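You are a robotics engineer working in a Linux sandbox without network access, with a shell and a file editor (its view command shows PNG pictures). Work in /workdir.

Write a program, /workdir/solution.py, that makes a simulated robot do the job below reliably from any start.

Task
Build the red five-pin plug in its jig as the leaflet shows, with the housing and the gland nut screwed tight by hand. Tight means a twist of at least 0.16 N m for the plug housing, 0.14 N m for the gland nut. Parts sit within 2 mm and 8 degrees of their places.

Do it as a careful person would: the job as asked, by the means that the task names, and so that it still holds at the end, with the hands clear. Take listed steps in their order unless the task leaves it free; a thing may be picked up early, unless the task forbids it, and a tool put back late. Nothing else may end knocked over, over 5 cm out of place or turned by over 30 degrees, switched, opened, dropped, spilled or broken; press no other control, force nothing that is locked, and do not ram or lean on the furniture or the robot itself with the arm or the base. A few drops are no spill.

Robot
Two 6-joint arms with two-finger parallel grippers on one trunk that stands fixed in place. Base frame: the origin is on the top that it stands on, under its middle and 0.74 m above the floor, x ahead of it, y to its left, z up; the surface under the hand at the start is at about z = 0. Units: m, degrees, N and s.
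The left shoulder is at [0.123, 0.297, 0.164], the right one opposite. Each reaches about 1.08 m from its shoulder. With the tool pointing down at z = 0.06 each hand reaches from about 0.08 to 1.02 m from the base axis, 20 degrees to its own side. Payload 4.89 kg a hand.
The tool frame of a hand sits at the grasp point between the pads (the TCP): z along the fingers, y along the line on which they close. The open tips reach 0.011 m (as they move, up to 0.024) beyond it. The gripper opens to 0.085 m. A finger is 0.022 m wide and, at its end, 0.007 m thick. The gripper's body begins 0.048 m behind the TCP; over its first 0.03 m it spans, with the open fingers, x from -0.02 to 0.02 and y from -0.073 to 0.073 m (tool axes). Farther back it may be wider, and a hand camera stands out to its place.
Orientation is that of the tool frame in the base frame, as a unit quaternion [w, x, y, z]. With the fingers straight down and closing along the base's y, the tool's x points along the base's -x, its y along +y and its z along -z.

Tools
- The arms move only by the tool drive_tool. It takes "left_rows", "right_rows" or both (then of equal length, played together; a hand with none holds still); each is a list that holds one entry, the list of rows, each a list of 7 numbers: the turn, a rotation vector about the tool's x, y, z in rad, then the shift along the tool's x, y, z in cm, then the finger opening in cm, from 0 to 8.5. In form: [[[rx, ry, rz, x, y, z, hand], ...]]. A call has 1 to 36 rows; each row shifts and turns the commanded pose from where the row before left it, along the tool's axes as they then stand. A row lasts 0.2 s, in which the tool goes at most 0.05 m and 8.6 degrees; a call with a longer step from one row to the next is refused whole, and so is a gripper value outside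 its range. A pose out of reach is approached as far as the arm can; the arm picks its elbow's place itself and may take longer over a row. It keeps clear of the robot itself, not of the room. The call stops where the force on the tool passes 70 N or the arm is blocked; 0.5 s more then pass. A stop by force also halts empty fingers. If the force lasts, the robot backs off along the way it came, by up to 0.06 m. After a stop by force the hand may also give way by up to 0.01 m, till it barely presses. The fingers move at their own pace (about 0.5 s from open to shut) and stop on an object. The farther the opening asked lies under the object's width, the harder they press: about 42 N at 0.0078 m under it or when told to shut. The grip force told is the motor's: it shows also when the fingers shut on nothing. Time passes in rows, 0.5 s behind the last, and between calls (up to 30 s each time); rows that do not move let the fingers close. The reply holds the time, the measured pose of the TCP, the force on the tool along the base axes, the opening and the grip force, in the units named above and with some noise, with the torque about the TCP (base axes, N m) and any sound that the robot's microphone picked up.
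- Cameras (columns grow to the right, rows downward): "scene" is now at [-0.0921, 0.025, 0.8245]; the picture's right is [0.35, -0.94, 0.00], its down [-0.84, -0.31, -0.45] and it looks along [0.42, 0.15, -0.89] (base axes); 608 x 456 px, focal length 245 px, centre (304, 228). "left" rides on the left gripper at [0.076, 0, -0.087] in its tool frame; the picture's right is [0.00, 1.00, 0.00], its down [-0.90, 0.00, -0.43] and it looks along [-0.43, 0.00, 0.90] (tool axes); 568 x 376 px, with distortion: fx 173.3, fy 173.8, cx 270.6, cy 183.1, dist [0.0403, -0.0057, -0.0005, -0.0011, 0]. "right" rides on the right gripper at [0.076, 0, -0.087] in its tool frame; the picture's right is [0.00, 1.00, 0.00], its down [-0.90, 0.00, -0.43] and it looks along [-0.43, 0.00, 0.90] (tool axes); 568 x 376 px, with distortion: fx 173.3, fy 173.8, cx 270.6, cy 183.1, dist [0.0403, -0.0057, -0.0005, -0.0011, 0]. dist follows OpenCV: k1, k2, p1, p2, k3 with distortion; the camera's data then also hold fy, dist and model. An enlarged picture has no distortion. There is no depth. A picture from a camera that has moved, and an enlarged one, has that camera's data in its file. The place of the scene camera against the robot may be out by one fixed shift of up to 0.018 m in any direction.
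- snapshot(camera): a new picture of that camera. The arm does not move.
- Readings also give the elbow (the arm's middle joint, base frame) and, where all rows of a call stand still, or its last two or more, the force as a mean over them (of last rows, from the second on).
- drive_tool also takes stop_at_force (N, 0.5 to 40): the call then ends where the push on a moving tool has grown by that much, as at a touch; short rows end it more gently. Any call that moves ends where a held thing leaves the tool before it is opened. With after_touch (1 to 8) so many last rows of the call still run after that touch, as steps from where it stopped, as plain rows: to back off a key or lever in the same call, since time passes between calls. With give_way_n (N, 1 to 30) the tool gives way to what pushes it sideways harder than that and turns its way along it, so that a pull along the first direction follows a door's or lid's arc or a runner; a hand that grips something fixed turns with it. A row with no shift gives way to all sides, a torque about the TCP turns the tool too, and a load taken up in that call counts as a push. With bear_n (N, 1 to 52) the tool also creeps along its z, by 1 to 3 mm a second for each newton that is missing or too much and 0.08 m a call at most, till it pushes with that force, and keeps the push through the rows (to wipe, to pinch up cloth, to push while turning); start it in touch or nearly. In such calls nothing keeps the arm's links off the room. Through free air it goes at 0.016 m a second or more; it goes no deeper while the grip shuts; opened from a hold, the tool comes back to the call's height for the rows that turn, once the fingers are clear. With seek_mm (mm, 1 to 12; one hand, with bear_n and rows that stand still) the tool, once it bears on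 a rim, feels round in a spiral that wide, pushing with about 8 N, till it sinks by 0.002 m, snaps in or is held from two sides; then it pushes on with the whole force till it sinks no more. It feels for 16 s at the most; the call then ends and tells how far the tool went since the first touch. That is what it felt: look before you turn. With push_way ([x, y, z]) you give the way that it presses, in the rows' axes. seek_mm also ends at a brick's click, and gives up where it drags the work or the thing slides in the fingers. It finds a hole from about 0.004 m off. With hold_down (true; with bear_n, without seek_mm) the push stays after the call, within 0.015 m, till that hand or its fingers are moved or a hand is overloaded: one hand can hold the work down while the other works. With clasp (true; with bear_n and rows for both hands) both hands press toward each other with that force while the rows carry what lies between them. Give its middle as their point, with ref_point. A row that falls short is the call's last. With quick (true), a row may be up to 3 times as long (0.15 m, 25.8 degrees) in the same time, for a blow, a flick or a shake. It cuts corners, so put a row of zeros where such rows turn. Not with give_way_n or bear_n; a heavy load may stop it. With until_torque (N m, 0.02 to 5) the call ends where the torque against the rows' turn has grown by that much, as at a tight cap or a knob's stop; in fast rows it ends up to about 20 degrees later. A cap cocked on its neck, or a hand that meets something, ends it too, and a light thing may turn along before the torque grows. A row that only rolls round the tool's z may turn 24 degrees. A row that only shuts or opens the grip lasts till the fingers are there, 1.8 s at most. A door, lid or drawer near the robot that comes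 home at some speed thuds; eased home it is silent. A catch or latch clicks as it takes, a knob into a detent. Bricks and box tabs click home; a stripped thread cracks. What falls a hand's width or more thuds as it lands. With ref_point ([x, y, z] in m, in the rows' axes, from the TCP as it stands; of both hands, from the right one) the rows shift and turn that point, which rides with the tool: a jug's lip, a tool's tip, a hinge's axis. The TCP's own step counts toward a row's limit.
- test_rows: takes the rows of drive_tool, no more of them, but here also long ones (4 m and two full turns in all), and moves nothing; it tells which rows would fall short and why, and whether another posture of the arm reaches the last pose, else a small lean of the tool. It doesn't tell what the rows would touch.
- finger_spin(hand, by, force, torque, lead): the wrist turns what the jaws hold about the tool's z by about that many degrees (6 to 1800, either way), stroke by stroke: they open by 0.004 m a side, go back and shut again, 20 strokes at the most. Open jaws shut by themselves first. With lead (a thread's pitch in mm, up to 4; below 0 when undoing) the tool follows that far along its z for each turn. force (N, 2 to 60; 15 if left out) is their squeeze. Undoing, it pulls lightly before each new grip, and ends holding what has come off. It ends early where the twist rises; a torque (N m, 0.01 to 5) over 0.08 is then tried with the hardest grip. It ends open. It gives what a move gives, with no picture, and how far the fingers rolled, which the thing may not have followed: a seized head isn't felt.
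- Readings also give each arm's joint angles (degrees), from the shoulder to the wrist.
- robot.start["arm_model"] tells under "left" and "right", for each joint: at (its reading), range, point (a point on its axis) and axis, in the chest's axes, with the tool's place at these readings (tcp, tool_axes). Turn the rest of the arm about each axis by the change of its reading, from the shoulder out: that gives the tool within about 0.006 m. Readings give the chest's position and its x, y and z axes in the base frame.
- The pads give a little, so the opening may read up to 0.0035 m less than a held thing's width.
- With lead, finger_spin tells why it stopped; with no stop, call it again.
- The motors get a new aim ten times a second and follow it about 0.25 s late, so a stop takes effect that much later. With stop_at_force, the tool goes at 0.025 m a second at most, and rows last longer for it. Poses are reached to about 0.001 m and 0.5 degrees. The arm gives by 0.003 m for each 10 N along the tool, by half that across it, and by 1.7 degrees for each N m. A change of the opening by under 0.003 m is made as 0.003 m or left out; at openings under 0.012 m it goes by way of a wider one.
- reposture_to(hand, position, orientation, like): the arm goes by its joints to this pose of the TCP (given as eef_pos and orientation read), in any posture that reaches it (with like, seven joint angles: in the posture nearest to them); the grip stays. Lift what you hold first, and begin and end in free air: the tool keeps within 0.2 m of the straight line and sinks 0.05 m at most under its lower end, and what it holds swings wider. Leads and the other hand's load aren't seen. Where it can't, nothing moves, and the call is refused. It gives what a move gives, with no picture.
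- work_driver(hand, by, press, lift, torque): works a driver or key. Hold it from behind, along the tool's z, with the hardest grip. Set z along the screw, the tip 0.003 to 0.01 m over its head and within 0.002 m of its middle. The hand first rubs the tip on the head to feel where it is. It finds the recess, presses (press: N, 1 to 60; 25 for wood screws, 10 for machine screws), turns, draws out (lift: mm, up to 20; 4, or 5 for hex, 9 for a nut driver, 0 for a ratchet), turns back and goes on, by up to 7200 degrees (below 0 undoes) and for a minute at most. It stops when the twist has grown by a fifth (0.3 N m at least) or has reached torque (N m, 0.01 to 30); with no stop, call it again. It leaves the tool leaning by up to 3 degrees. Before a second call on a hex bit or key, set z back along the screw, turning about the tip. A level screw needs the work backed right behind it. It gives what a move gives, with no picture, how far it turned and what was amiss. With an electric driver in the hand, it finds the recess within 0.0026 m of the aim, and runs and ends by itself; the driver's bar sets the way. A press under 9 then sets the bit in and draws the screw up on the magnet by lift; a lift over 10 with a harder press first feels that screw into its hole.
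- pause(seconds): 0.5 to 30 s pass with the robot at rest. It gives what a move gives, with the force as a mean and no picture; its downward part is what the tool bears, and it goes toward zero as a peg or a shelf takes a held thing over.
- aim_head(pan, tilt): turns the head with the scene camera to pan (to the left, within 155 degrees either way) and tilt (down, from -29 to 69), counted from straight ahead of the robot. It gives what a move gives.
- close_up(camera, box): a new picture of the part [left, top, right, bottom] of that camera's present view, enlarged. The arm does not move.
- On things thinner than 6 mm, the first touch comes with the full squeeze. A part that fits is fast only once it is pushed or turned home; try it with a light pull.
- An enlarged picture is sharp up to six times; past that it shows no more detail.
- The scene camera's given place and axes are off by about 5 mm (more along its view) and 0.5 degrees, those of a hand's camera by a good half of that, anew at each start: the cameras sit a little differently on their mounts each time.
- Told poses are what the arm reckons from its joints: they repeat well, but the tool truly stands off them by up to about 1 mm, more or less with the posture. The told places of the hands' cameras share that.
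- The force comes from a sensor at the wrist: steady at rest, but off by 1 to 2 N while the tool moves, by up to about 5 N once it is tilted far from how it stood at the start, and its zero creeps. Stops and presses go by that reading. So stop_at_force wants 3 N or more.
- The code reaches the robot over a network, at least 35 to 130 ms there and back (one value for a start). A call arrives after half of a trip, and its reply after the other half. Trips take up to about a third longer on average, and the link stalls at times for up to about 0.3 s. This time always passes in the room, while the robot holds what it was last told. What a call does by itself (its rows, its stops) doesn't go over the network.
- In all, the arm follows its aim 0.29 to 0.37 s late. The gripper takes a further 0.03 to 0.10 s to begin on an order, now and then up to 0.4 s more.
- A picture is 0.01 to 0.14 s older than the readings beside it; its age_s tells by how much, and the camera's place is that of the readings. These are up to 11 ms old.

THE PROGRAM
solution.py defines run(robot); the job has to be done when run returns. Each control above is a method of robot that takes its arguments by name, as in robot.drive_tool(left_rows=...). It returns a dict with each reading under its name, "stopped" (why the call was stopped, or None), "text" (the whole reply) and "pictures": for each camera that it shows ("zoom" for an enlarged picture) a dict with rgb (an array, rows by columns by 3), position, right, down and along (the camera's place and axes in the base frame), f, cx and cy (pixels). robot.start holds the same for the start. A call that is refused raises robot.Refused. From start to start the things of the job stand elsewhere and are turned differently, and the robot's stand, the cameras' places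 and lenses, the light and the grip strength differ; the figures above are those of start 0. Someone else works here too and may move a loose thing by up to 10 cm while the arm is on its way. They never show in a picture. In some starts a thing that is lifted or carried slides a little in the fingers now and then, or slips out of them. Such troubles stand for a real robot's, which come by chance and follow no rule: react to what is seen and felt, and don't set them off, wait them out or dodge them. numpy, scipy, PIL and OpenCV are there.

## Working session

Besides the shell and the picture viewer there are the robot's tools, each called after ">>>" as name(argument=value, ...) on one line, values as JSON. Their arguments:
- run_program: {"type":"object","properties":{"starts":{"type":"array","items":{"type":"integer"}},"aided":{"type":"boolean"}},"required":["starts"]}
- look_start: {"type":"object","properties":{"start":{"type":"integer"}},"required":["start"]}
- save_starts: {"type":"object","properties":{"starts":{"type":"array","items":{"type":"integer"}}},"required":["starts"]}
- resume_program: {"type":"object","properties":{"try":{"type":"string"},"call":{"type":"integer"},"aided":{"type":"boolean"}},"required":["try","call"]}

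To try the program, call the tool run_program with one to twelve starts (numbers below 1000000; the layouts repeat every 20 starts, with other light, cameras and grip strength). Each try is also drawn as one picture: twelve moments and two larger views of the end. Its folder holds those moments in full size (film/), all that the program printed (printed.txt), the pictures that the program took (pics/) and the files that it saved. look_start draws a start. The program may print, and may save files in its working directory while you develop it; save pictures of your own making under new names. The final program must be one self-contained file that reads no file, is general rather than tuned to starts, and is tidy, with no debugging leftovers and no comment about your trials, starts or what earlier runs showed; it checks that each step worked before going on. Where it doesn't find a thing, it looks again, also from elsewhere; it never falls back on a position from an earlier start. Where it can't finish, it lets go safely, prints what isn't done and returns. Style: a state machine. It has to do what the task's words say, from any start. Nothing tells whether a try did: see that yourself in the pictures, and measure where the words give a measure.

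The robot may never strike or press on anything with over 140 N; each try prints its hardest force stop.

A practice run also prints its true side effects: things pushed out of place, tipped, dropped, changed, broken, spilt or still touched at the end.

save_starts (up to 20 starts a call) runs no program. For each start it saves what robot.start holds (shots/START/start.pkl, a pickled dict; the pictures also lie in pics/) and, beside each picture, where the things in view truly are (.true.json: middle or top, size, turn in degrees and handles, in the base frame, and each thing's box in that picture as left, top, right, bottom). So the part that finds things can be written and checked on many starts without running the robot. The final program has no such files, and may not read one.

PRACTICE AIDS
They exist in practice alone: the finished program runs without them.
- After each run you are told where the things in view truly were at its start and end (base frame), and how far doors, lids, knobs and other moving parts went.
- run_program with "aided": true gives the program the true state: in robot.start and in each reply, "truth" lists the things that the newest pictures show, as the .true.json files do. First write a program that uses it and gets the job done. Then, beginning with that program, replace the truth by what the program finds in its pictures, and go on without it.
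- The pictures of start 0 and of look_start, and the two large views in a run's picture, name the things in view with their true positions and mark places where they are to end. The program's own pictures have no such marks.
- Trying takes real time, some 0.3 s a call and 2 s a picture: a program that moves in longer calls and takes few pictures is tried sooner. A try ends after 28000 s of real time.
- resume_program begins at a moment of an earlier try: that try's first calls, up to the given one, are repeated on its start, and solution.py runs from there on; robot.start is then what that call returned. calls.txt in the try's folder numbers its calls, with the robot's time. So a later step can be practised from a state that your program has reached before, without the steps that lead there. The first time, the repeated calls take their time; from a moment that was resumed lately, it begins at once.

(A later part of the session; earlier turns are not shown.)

```bash
cd /workdir && cat src/f_job.py
```

```text
# ---------------------------------------------------------------- the steps


@dataclass
class Step:
    """One step of the leaflet. Heights count from the jig's floor to the part's foot."""

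    shape: Shape
    base: Shape             # what it is put on
    seat: float             # its height when fitted
    caught: float           # below this height it may be let go
    tips: float             # how far above its foot the fingertips hold it
    width: float            # between the pads
    squeeze: float = 0.0    # the opening asked for
    aside: float = 0.0      # from its axis to the middle of the grip
    leans: tuple = (0, 15, 30, 45)
    hole: int = None        # of the shroud
    lead: float = 0.0       # of its thread
    twist: float = 0.0      # N m, to which it is tightened

    def grasp(self, spin, pitch, side=1):
        """The hand's pose in the part's frame; a leaning hand holds it near the pads' lower corner."""
        along = np.clip(pitch / 4, -7, 7)
        height = self.tips + (11 - abs(along)) * abs(np.sin(np.radians(pitch)))
        return (turn(z=spin) @ shift(0, side * self.aside, height) @ turn(y=pitch)
                @ shift(-along, 0, finger_reach(self.width)) @ FINGERS_DOWN)


STEPS = [
    Step(SHROUD, JIG, seat=0, caught=2, tips=28, width=56),
    Step(GASKET, SHROUD, seat=37, caught=54.5, tips=1, width=4.2, aside=26, leans=(0, 30, 45)),
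    Step(EARTH_PIN, SHROUD, seat=4, caught=25, tips=59, width=11, hole=0),
    *(Step(THIN_PIN, SHROUD, seat=4, caught=25, tips=59, width=8.6, hole=hole) for hole in (2, 3, 1, 4)),
    Step(RETAINER, SHROUD, seat=53, caught=56, tips=3.5, width=45),
    Step(HOUSING, SHROUD, seat=43, caught=52, tips=18, width=56.8, lead=3, twist=0.3),
    Step(SEAL, HOUSING, seat=97, caught=100, tips=10.5, width=20.5, squeeze=17),
    Step(RING, HOUSING, seat=106, caught=109, tips=4.5, width=26.6),
    Step(NUT, HOUSING, seat=98, caught=107, tips=8, width=36.7, lead=2, twist=0.26),
]

# ---------------------------------------------------------------- the job


class Job:
    """The state machine: each state is a method that returns the next one."""

    HIGH = 380.0
    CARRY = 85.0
    HEADINGS = range(-105, 106, 15)

    def __init__(self, robot):
        self.robot = robot
        self.left, self.right = self.arms = [Arm(robot, side) for side in ("left", "right")]
        self.arm = None
        self.bench = Bench()
        self.jig = None
        self.todo = list(STEPS)
        self.fitted = []
        self.target = self.choice = self.grasp = self.held = None
        self.tight = False
        self.tries = {}

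    def run(self):
        state = self.raise_hands
        try:
            while state:
                state = state()
        except (Trouble, self.robot.Refused) as trouble:
            self.give_up(trouble)

    # -------- helpers

    @property
    def step(self):
        return self.todo[0]

    def count(self, what, most):
        """Counts a try within the present step, and gives up after too many."""
        self.tries[what] = self.tries.get(what, 0) + 1
        if self.tries[what] > most:
            raise Trouble(f"too many tries to {what}")
        return self.tries[what]

    def assembly(self, arm):
        """The jig and the fitted parts as (shape, pose), where this arm sees them."""
        jig = self.jig if arm.jig is None else arm.jig
        return [(JIG, jig)] + [(shape, jig @ frame) for shape, frame in self.fitted]

    def assembly_top(self, arm):
        return max(frame[2, 3] + shape.height for shape, frame in self.assembly(arm))

    def seat(self, arm):
        """Where the present part belongs."""
        step = self.step
        base = [frame for shape, frame in self.assembly(arm) if shape is step.base][0]
        place = HOLE_SPOTS[step.hole] if step.hole is not None else (0, 0)
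        return at_height(base @ shift(*place), arm.jig[2, 3] + step.seat)

    def obstacles(self, arm):
        return np.vstack([self.bench.obstacles(), *(apply(frame, shape.shell) for shape, frame in self.assembly(arm))])

    def arms_for(self, point):
        return self.arms if point[1] > self.jig[1, 3] + 90 else self.arms[::-1]

    def use(self, arm):
        """Makes this the working arm, and takes the other one out of its way."""
        if self.arm not in (arm, None):
            self.park(self.arm)
        self.arm = arm

    def park(self, arm):
        self.travel(arm, pointing_down(340, self.jig[1, 3] + arm.sign * 380, 330))

    def way(self, arm, start, end, held=None):
        """Up, across and down from one pose to another, clear of all that stands on the bench."""
        floor = max(self.CARRY, self.assembly_top(arm) + 12)
        lowest = np.array([[-11, 0, 25], [11, 0, 25]])
        if held is not None:
            lowest = np.vstack([lowest, apply(held, self.step.shape.shell)])
        height = max(max(frame[2, 3], floor + frame[2, 3] - apply(frame, lowest)[:, 2].min()) for frame in (start, end))
        for height in (height, max(height, self.HIGH)):
            first, last = at_height(start, height), at_height(end, height)
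            if all(clearance(between(first, last, share), arm.gap, self.bench.leaflet) > 0 for share in np.arange(0.1, 1, 0.1)):
                break
        return [*arm.way_round(first, last), end]

    def travel(self, arm, target, opening=None):
        if apart(arm.aim, target) < 15 and abs(arm.yaw - heading(target)) < 10:
            return arm.move(target, opening=opening)
        return arm.move(*self.way(arm, arm.aim, target, self.held), opening=opening)

    def view_of(self, arm, point, size, height, ahead=50.0, spin=0.0):
        """Takes a picture of a point from the first viewpoint that is free and in reach."""
        self.use(arm)
        obstacles = self.obstacles(arm)
        for yaw, pitch in product((0, -40, 40, -80, 80), (0, 15, 30, 45)):
            tool = standing(*point, spin + yaw) @ turn(y=pitch) @ shift(ahead, 0, height) @ FINGERS_DOWN
            beyond_shoulder = np.linalg.norm(origin(tool @ CAMERA)[:2] - arm.foot) > 215
            if abs(spin + yaw) < 115 and beyond_shoulder and clearance(tool, 85, obstacles) > 10 \
                    and arm.can_reach(self.way(arm, arm.aim, tool)) and self.travel(arm, tool, opening=85):
                return arm.look(point, size)
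        return None

    def missing_shapes(self):
        return list(dict.fromkeys(step.shape for step in self.todo))

    def best_sighting(self):
        return next((sighting for sighting in self.bench.loose if sighting.shape is self.step.shape), None)

    # -------- getting ready

    def raise_hands(self):
        for arm in self.arms:
            arm.move(pointing_down(*origin(arm.aim)[:2], self.HIGH), opening=85)
        for arm in self.arms[::-1] if self.left.aim[1, 3] < 200 else self.arms:
            if not arm.move(pointing_down(340, arm.sign * 380, self.HIGH)):
                raise Trouble("an arm is blocked")
        return self.find_jig

    def find_jig(self):
        for arm, x, y in ((self.right, 260, 50), (self.right, 260, -150), (self.left, 260, 250), (self.left, 340, 50)):
            arm.move(pointing_down(x + 40, y, self.HIGH))
            view = arm.look([x, y, 0], 400)
            self.bench.record(view)
            for _, frame in spot(view, JIG, shift(z=JIG.FLOOR), 0.7)[:4]:
                frame, support = measure(view, JIG, frame, 6.0)
                if support > 0.5:
                    self.jig, self.arm = frame, arm
                    self.park(self.left if arm is self.right else self.right)
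                    return self.calibrate_cameras
            arm.move(pointing_down(340, arm.sign * 380, self.HIGH))
        raise Trouble("the jig is not to be seen")

    def calibrate_cameras(self):
        """Finds for each camera how it sits on its mount, and where its arm has the jig."""
        self.count("calibrate the cameras", 4)
        arm = next(arm for arm in (self.arm, *self.arms) if arm.jig is None)
        self.use(arm)
        middle, views = origin(self.jig), []
        self.travel(arm, pointing_down(*middle[:2], 130), opening=85)
        for yaw, ahead, pitch in ((0, 0, 0), (70, 0, 0), (70, 55, 0), (-70, 55, 0), (-70, 0, 0), (0, 0, 30)):
            tool = standing(*middle[:2], 95, yaw) @ shift(ahead) @ turn(y=pitch) @ FINGERS_DOWN
            if arm.can_reach([tool]) and arm.move(tool, settle=2):
                views.append(arm.look(middle + 6 * UP, 125))
        if len(views) >= 4:
            mount, jig, misfit = calibrate(views, self.jig)
            if misfit < 0.25:
                arm.mount, arm.jig = mount, best_turn(views[0], JIG, jig, JIG.SECTOR)
                self.jig = arm.jig
                self.take_stock(self.tiles(arm))
        return self.calibrate_cameras if any(arm.jig is None for arm in self.arms) else self.search

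    def tiles(self, arm):
        """The middles of the pictures that cover an arm's side of the station."""
        x, y, _ = origin(self.jig)
        return [np.array([x + ahead, y + (260 if arm is self.left else -170), 0]) for ahead in (110, -90)]

    def take_stock(self, points, size=300, spin=0.0):
        for point in points:
            view = self.view_of(self.arms_for(point)[0], point, size, size + 10, spin=spin)
            if view:
                self.bench.survey(view, self.missing_shapes(), self.jig)

    # -------- fetching a part

    def search(self):
        """Looks for the present part: where it was last, among the parts like it, and all over the station."""
        if self.best_sighting():
            return self.approach
        attempt = self.count("find it", 6)
        spin = (0, 60, -60)[(attempt - 1) % 3]
        views = [(point, 300) for arm in self.arms for point in self.tiles(arm)]
        alike = [origin(frame) for _, shape, frame in self.bench.loose if shape.colour == self.step.shape.colour == BRASS]
        if alike:
            views.insert(0, (np.median(alike, axis=0) + 50 * UP, 130))
        if self.target:
            last = origin(at_height(self.target.frame, 0))
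            views = [(last, 300)] + sorted(views, key=lambda view: np.linalg.norm(view[0] - last))
        for point, size in views:
            self.take_stock([point], size, spin)
            if self.best_sighting():
                return self.approach
        return self.search

    def placings(self, arm, held):
        """Hand poses that put the held part on its seat, the easiest first."""
        seat = self.seat(arm)
        tool = seat @ inverse(held)
        spins = [0] if self.step.shape.keyed else [yaw - heading(tool) for yaw in self.HEADINGS]
        tools = [seat @ turn(z=spin) @ inverse(held) for spin in spins]
        tools = [tool for tool in tools if abs(heading(tool)) < 115]
        rooms = [min(clearance(tool, self.step.width + 14, self.bench.leaflet), 20) for tool in tools]
        return [tools[i] for i in np.argsort([abs(heading(tool)) - 10 * room for tool, room in zip(tools, rooms)]) if rooms[i] > 0]

    def hover(self, tool, frame):
        """A pose above a grasp from which the part is seen well."""
        return at_height(tool, max(tool[2, 3] + 30, frame[2, 3] + self.step.shape.height + 50, self.CARRY + 15))

    def plan(self, sighting):
        """Chooses the arm, and returns the grasp in reach that has the most room and leans least."""
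        step, frame = self.step, sighting.frame
        obstacles = self.obstacles(self.arm)
        obstacles = obstacles[np.linalg.norm(obstacles - origin(frame), axis=1) < 90 + 2 * obstacles[:, 2]]
        options = []
        for yaw, pitch, side in product(self.HEADINGS, step.leans, (1, -1) if step.aside else (1,)):
            grasp = step.grasp(yaw - bearing(frame[:3, 0]), pitch, side)
            room = clearance(frame @ grasp, step.width + 14, obstacles)
            last = heading(self.seat(self.arm) @ grasp) if step.shape.keyed else 0
            if room > 0.5 and abs(last) < 110:
                cost = 15 * max(0, 5 - room) + pitch + (abs(yaw) + abs(last)) / 8 + max(abs(yaw), abs(last)) / 20
                for rank, arm in enumerate(self.arms_for(origin(frame))):
                    choice = (arm.side, yaw, pitch, side)
                    options.append((cost + 70 * rank + 12 * self.tries.get(choice, 0), choice, arm, grasp))
        for _, self.choice, arm, grasp in sorted(options, key=lambda option: option[0]):
            tool, held = frame @ grasp, inverse(grasp)
            if np.linalg.norm((tool @ [0, 0, -240, 1])[:2] - arm.foot) < 200:
                continue
            hover = self.hover(tool, frame)
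            spare = shift(*(8 * unit(arm.foot - origin(tool)[:2])), -3) @ tool
            for place in self.placings(arm, held)[:1]:
                self.use(arm)
                if arm.can_reach([*self.way(arm, arm.aim, hover), spare, *self.way(arm, tool, place, held)]):
                    return grasp
        return None

    def approach(self):
        """Goes above the part and looks at it, until it is found where the plan had it."""
        self.count("get at it", 14)
        self.target = target = self.best_sighting()
        self.grasp = self.plan(target)
        if self.grasp is None:
            self.bench.forget(target)
            return self.search
        arm, shape = self.arm, target.shape
        if not self.travel(arm, self.hover(target.frame @ self.grasp, target.frame), opening=85):
            return self.approach
        view = arm.look(apply(target.frame, shape.plain.middle), max(2 * shape.radius, shape.height, 45) + 35)
        self.bench.forget(target)
        rivals = [other for other in self.missing_shapes() if other.colour == shape.colour]
        seen = [new for new in self.bench.survey(view, rivals, self.jig) if new.shape is shape]
        if not seen:
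            return self.search
        found = min(seen, key=lambda new: apart(new.frame, target.frame))
        spin = wrap(bearing(found.frame[:3, 0]) - bearing(target.frame[:3, 0]))
        if apart(found.frame, target.frame) > 5 or abs(spin) > 10:
            return self.approach
        self.target = found
        return self.pick

    def holds(self):
        return self.arm.gap > self.step.squeeze + 1.5

    def lower_onto(self, tool):
        """Brings the open fingers round the part; beside a flat one they feel for the floor."""
        arm, tips = self.arm, self.step.tips
        if tips > 2:
            return not arm.feel(origin(tool) - origin(arm.aim), 6, step=4) and arm.miss(tool) < 3
        if arm.feel(origin(tool) + 6 * UP - origin(arm.aim), 6, step=4) or not arm.feel(-13 * UP, 3, step=1.2):
            return False
        return arm.tool[2, 3] < tool[2, 3] + 1.5 and arm.move(shift(z=tips) @ arm.aim)

    def pick(self):
        self.count("pick it up", 8)
        self.count(self.choice, 8)
        arm, step = self.arm, self.step
        tool = self.target.frame @ self.grasp
        above = at_height(tool, arm.aim[2, 3])
        arm.move_exactly(above, opening=step.width + 14, settle=2)
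        if self.lower_onto(tool) and abs(arm.grip(step.squeeze) - step.width) < 2.2:
            self.bench.forget(self.target)
            self.held = inverse(self.grasp)
            return self.carry
        arm.grip(step.width + 14)
        arm.move(above)
        return self.approach

    # -------- fitting it

    def carry(self):
        """Brings the part above its seat."""
        self.count("carry it", 12)
        arm = self.arm
        lift = max(self.assembly_top(arm) + 20, self.CARRY) - self.seat(arm)[2, 3]
        ways = ([*self.way(arm, arm.aim, shift(z=lift) @ tool, self.held), tool] for tool in self.placings(arm, self.held))
        way = next((way for way in ways if arm.can_reach(way)), None)
        if way is None:
            raise Trouble("its seat is out of reach")
        arrived = arm.move(*way[:-1], settle=2)
        if not self.holds():
            return self.lost
        return self.line_up if arrived else self.carry

    def line_up(self):
        """Measures how the part sits in the fingers."""
        arm, step, shape = self.arm, self.step, self.step.shape
        view = arm.look(apply(arm.tool @ self.held, shape.middle), max(2 * shape.radius, 0.8 * shape.height) + 25)
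        frame, pads = view.tool @ self.held, view.tool @ shift(z=finger_reach(step.width) - 4)
        fits = [fit_pose([view], shape, frame, freedom + [4 * shape.keyed], pivot=pads, tries=4000)
                for freedom in ([2, 1, 3, 1.5, 3], [6, 1.5, 9, 3, 14])]
        frame, support = fits[int(fits[1][1] > fits[0][1] + 0.03)]
        self.held = inverse(view.tool) @ frame
        return self.insert

    def foot_height(self):
        return (self.arm.tool @ self.held)[2, 3] - self.arm.jig[2, 3]

    def insert(self):
        """Lowers the part until it touches, and tells by its height whether it went in."""
        attempt = self.count("fit it", 6)
        arm, step, hover = self.arm, self.step, self.arm.aim
        tool = min(self.placings(arm, self.held), key=lambda tool: abs(heading(tool) - arm.yaw))
        if attempt > 2:
            tool = shift(*apply(turn(z=137 * attempt), [0.9, 0, 0])) @ tool
        entry = self.assembly_top(arm) + 4 - self.seat(arm)[2, 3]
        arm.move(shift(z=entry + 8) @ tool, step=10, settle=0)
        arm.move_exactly(shift(z=entry) @ tool, step=10, settle=0)
        depth = entry + 3
        if step.hole is not None:
            depth = min(depth, apply(arm.aim, UP * finger_reach(step.width))[2] - self.assembly_top(arm) - 2.5)
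        touched = arm.feel(-depth * UP, 4, step=2.5)
        if touched and self.holds() and self.foot_height() > step.caught and not step.aside:
            arm.seek(2 if attempt < 3 else 4, 8)
        if not self.holds():
            return self.lost
        if self.foot_height() < step.caught:
            return self.release
        arm.move(at_height(arm.aim, hover[2, 3]), settle=2)
        return self.line_up if self.holds() else self.lost

    def release(self):
        arm, step = self.arm, self.step
        if step.aside:
            arm.move(shift(z=1) @ arm.aim, settle=0)
        arm.grip(step.width + (9 if step.aside else 13))
        self.held = None
        if step.lead and tilt(arm.aim) > 177:
            return self.screw
        self.withdraw()
        return self.screw if step.lead else self.inspect

    def top_with_part(self):
        return max(self.seat(self.arm)[2, 3] + self.step.shape.height, self.assembly_top(self.arm))

    def withdraw(self):
        arm = self.arm
        arm.move(at_height(arm.aim, max(arm.aim[2, 3] + 10, self.top_with_part() + 45)), settle=0)

    def get_round(self):
        """Brings the upright, open hand round the part on its thread."""
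        arm, step = self.arm, self.step
        x, y, z = origin(self.seat(arm))
        tool = pointing_down(x, y, z + 6 + step.tips + finger_reach(step.width), np.clip(arm.yaw, -105, 105))
        arm.move_exactly(at_height(tool, max(arm.aim[2, 3], tool[2, 3])), opening=step.width + 13, settle=0)
        if arm.aim[2, 3] > tool[2, 3] + 3 and arm.feel(origin(tool) - origin(arm.aim), 6, step=4):
            raise Trouble("the fingers do not get round it")

    def screw(self):
        """Turns the part home by hand, until the wrist feels that it is tight."""
        self.count("tighten it", 4)
        arm, step = self.arm, self.step
        self.get_round()
        self.tight = arm.spin(1500, step.lead, step.twist) or arm.spin(400, step.lead, step.twist)
        self.withdraw()
        return self.inspect

    def unscrew(self):
        """Takes a part that went tight too soon off its thread, to start it anew."""
        self.count("start its thread", 2)
        arm, step = self.arm, self.step
        self.get_round()
        self.held = inverse(step.grasp(0, 0))
        arm.spin(-1200, -step.lead, 3 * step.twist)
        arm.grip(step.squeeze)
        self.tight = False
        return self.carry

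    def find_on_seat(self, view):
        """How the present part lies on its seat, level or cocked: its pose and the share of its edges found."""
        shape, seat, assembly = self.step.shape, self.seat(self.arm), self.assembly(self.arm)
        guesses = [(seat, 1.5, 1.5), (seat, 8, 6)]
        if not isinstance(shape, Pin):
            guesses += [(shift(z=7) @ seat @ turn(x, y), 4, 6) for x, y, _ in circle(12, 0, 8)[0]]
        fits = [fit_pose([view], shape, guess, [1.5, 1.5, rise, lean, lean, 4 * shape.keyed], assembly)
                for guess, rise, lean in guesses]
        colours = [0 if isinstance(shape, Pin) else match_colours(view, shape, frame)[0] for frame, _ in fits]
        return fits[np.argmax([support + 0.5 * colour - 0.005 * tilt(frame) for (frame, support), colour in zip(fits, colours)])]

    def inspect(self):
        """Looks whether the part sits where it belongs, from a second side if in doubt."""
        self.count("see it seated", 10)
        arm, step = self.arm, self.step
        shape, seat = step.shape, self.seat(arm)
        middle = apply(seat, UP * shape.height * 0.7)
        yaw, self.target = np.clip(arm.yaw, -60, 60), Sighting(0, shape, seat)
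        for yaw in (yaw, yaw - np.copysign(60, yaw)):
            self.travel(arm, pointing_down(*middle[:2], self.top_with_part() + 45, yaw), opening=85)
            view = arm.look(middle, max(2 * shape.radius, 30) + 30)
            frame, support = self.find_on_seat(view)
            seated = -2 < frame[2, 3] - seat[2, 3] < 2.4 and tilt(frame) < 4 and apart(frame, seat) < 2.5
            if support > 0.52 and seated and (self.tight or not step.lead):
                frame, _ = fit_pose([view], shape, seat, [1.5, 1.5, 0, 0, 0, 4 * shape.keyed], self.assembly(arm))
                return self.next_step(inverse(arm.jig) @ frame)
            if support > max(0.52, self.target.score) and frame[2, 3] > seat[2, 3] - 2:
                self.target = Sighting(support, shape, frame)
        if not self.target.score:
            return self.search
        if step.lead:
            return self.unscrew if self.tight else self.screw
        return self.press

    def press(self):
        """Presses the high side of a part down with one finger of the open hand, first on top, then at its rim."""
        self.count("press it home", 4)
        arm, shape, opening = self.arm, self.step.shape, 70.0
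        seat, high = self.seat(arm), bearing(-self.target.frame[:3, 2])
        outward = apply(turn(z=high), [1, 0, 0])
        for inset in (7.0, 2.5):
            tip = origin(seat) + (shape.radius - inset - opening / 2) * outward + shape.height * UP
            tool = pointing_down(*tip + finger_reach(opening) * UP, wrap(2 * high - 180) / 2)
            above = at_height(tool, self.top_with_part() + finger_reach(opening) + 10)
            arm.move(at_height(above, arm.aim[2, 3]), opening=opening)
            arm.move_exactly(above)
            arm.feel(origin(tool) - UP - origin(arm.aim), 5, step=2.5)
            arm.move(shift(*3 * outward + UP) @ arm.aim, shift(*3 * outward) @ above)
        return self.inspect

    def next_step(self, place):
        print(f"{self.step.shape.name}: fitted")
        self.fitted.append((self.todo.pop(0).shape, place))
        self.target, self.tight, self.tries = None, False, {}
        return self.search if self.todo else self.finish

    def lost(self):
        print(f"{self.step.shape.name}: slipped out of the fingers")
        self.target = Sighting(0, self.step.shape, self.arm.tool @ self.held)
        self.held = None
        self.arm.accept_pose()
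        return self.search

    # -------- ending

    def finish(self):
        self.park(self.arm)
        print("The plug is built.")

    def give_up(self, trouble):
        print(f"Stopped: {trouble}. Not done: {', '.join(step.shape.name for step in self.todo)}.")


def run(robot):
    Job(robot).run()
```

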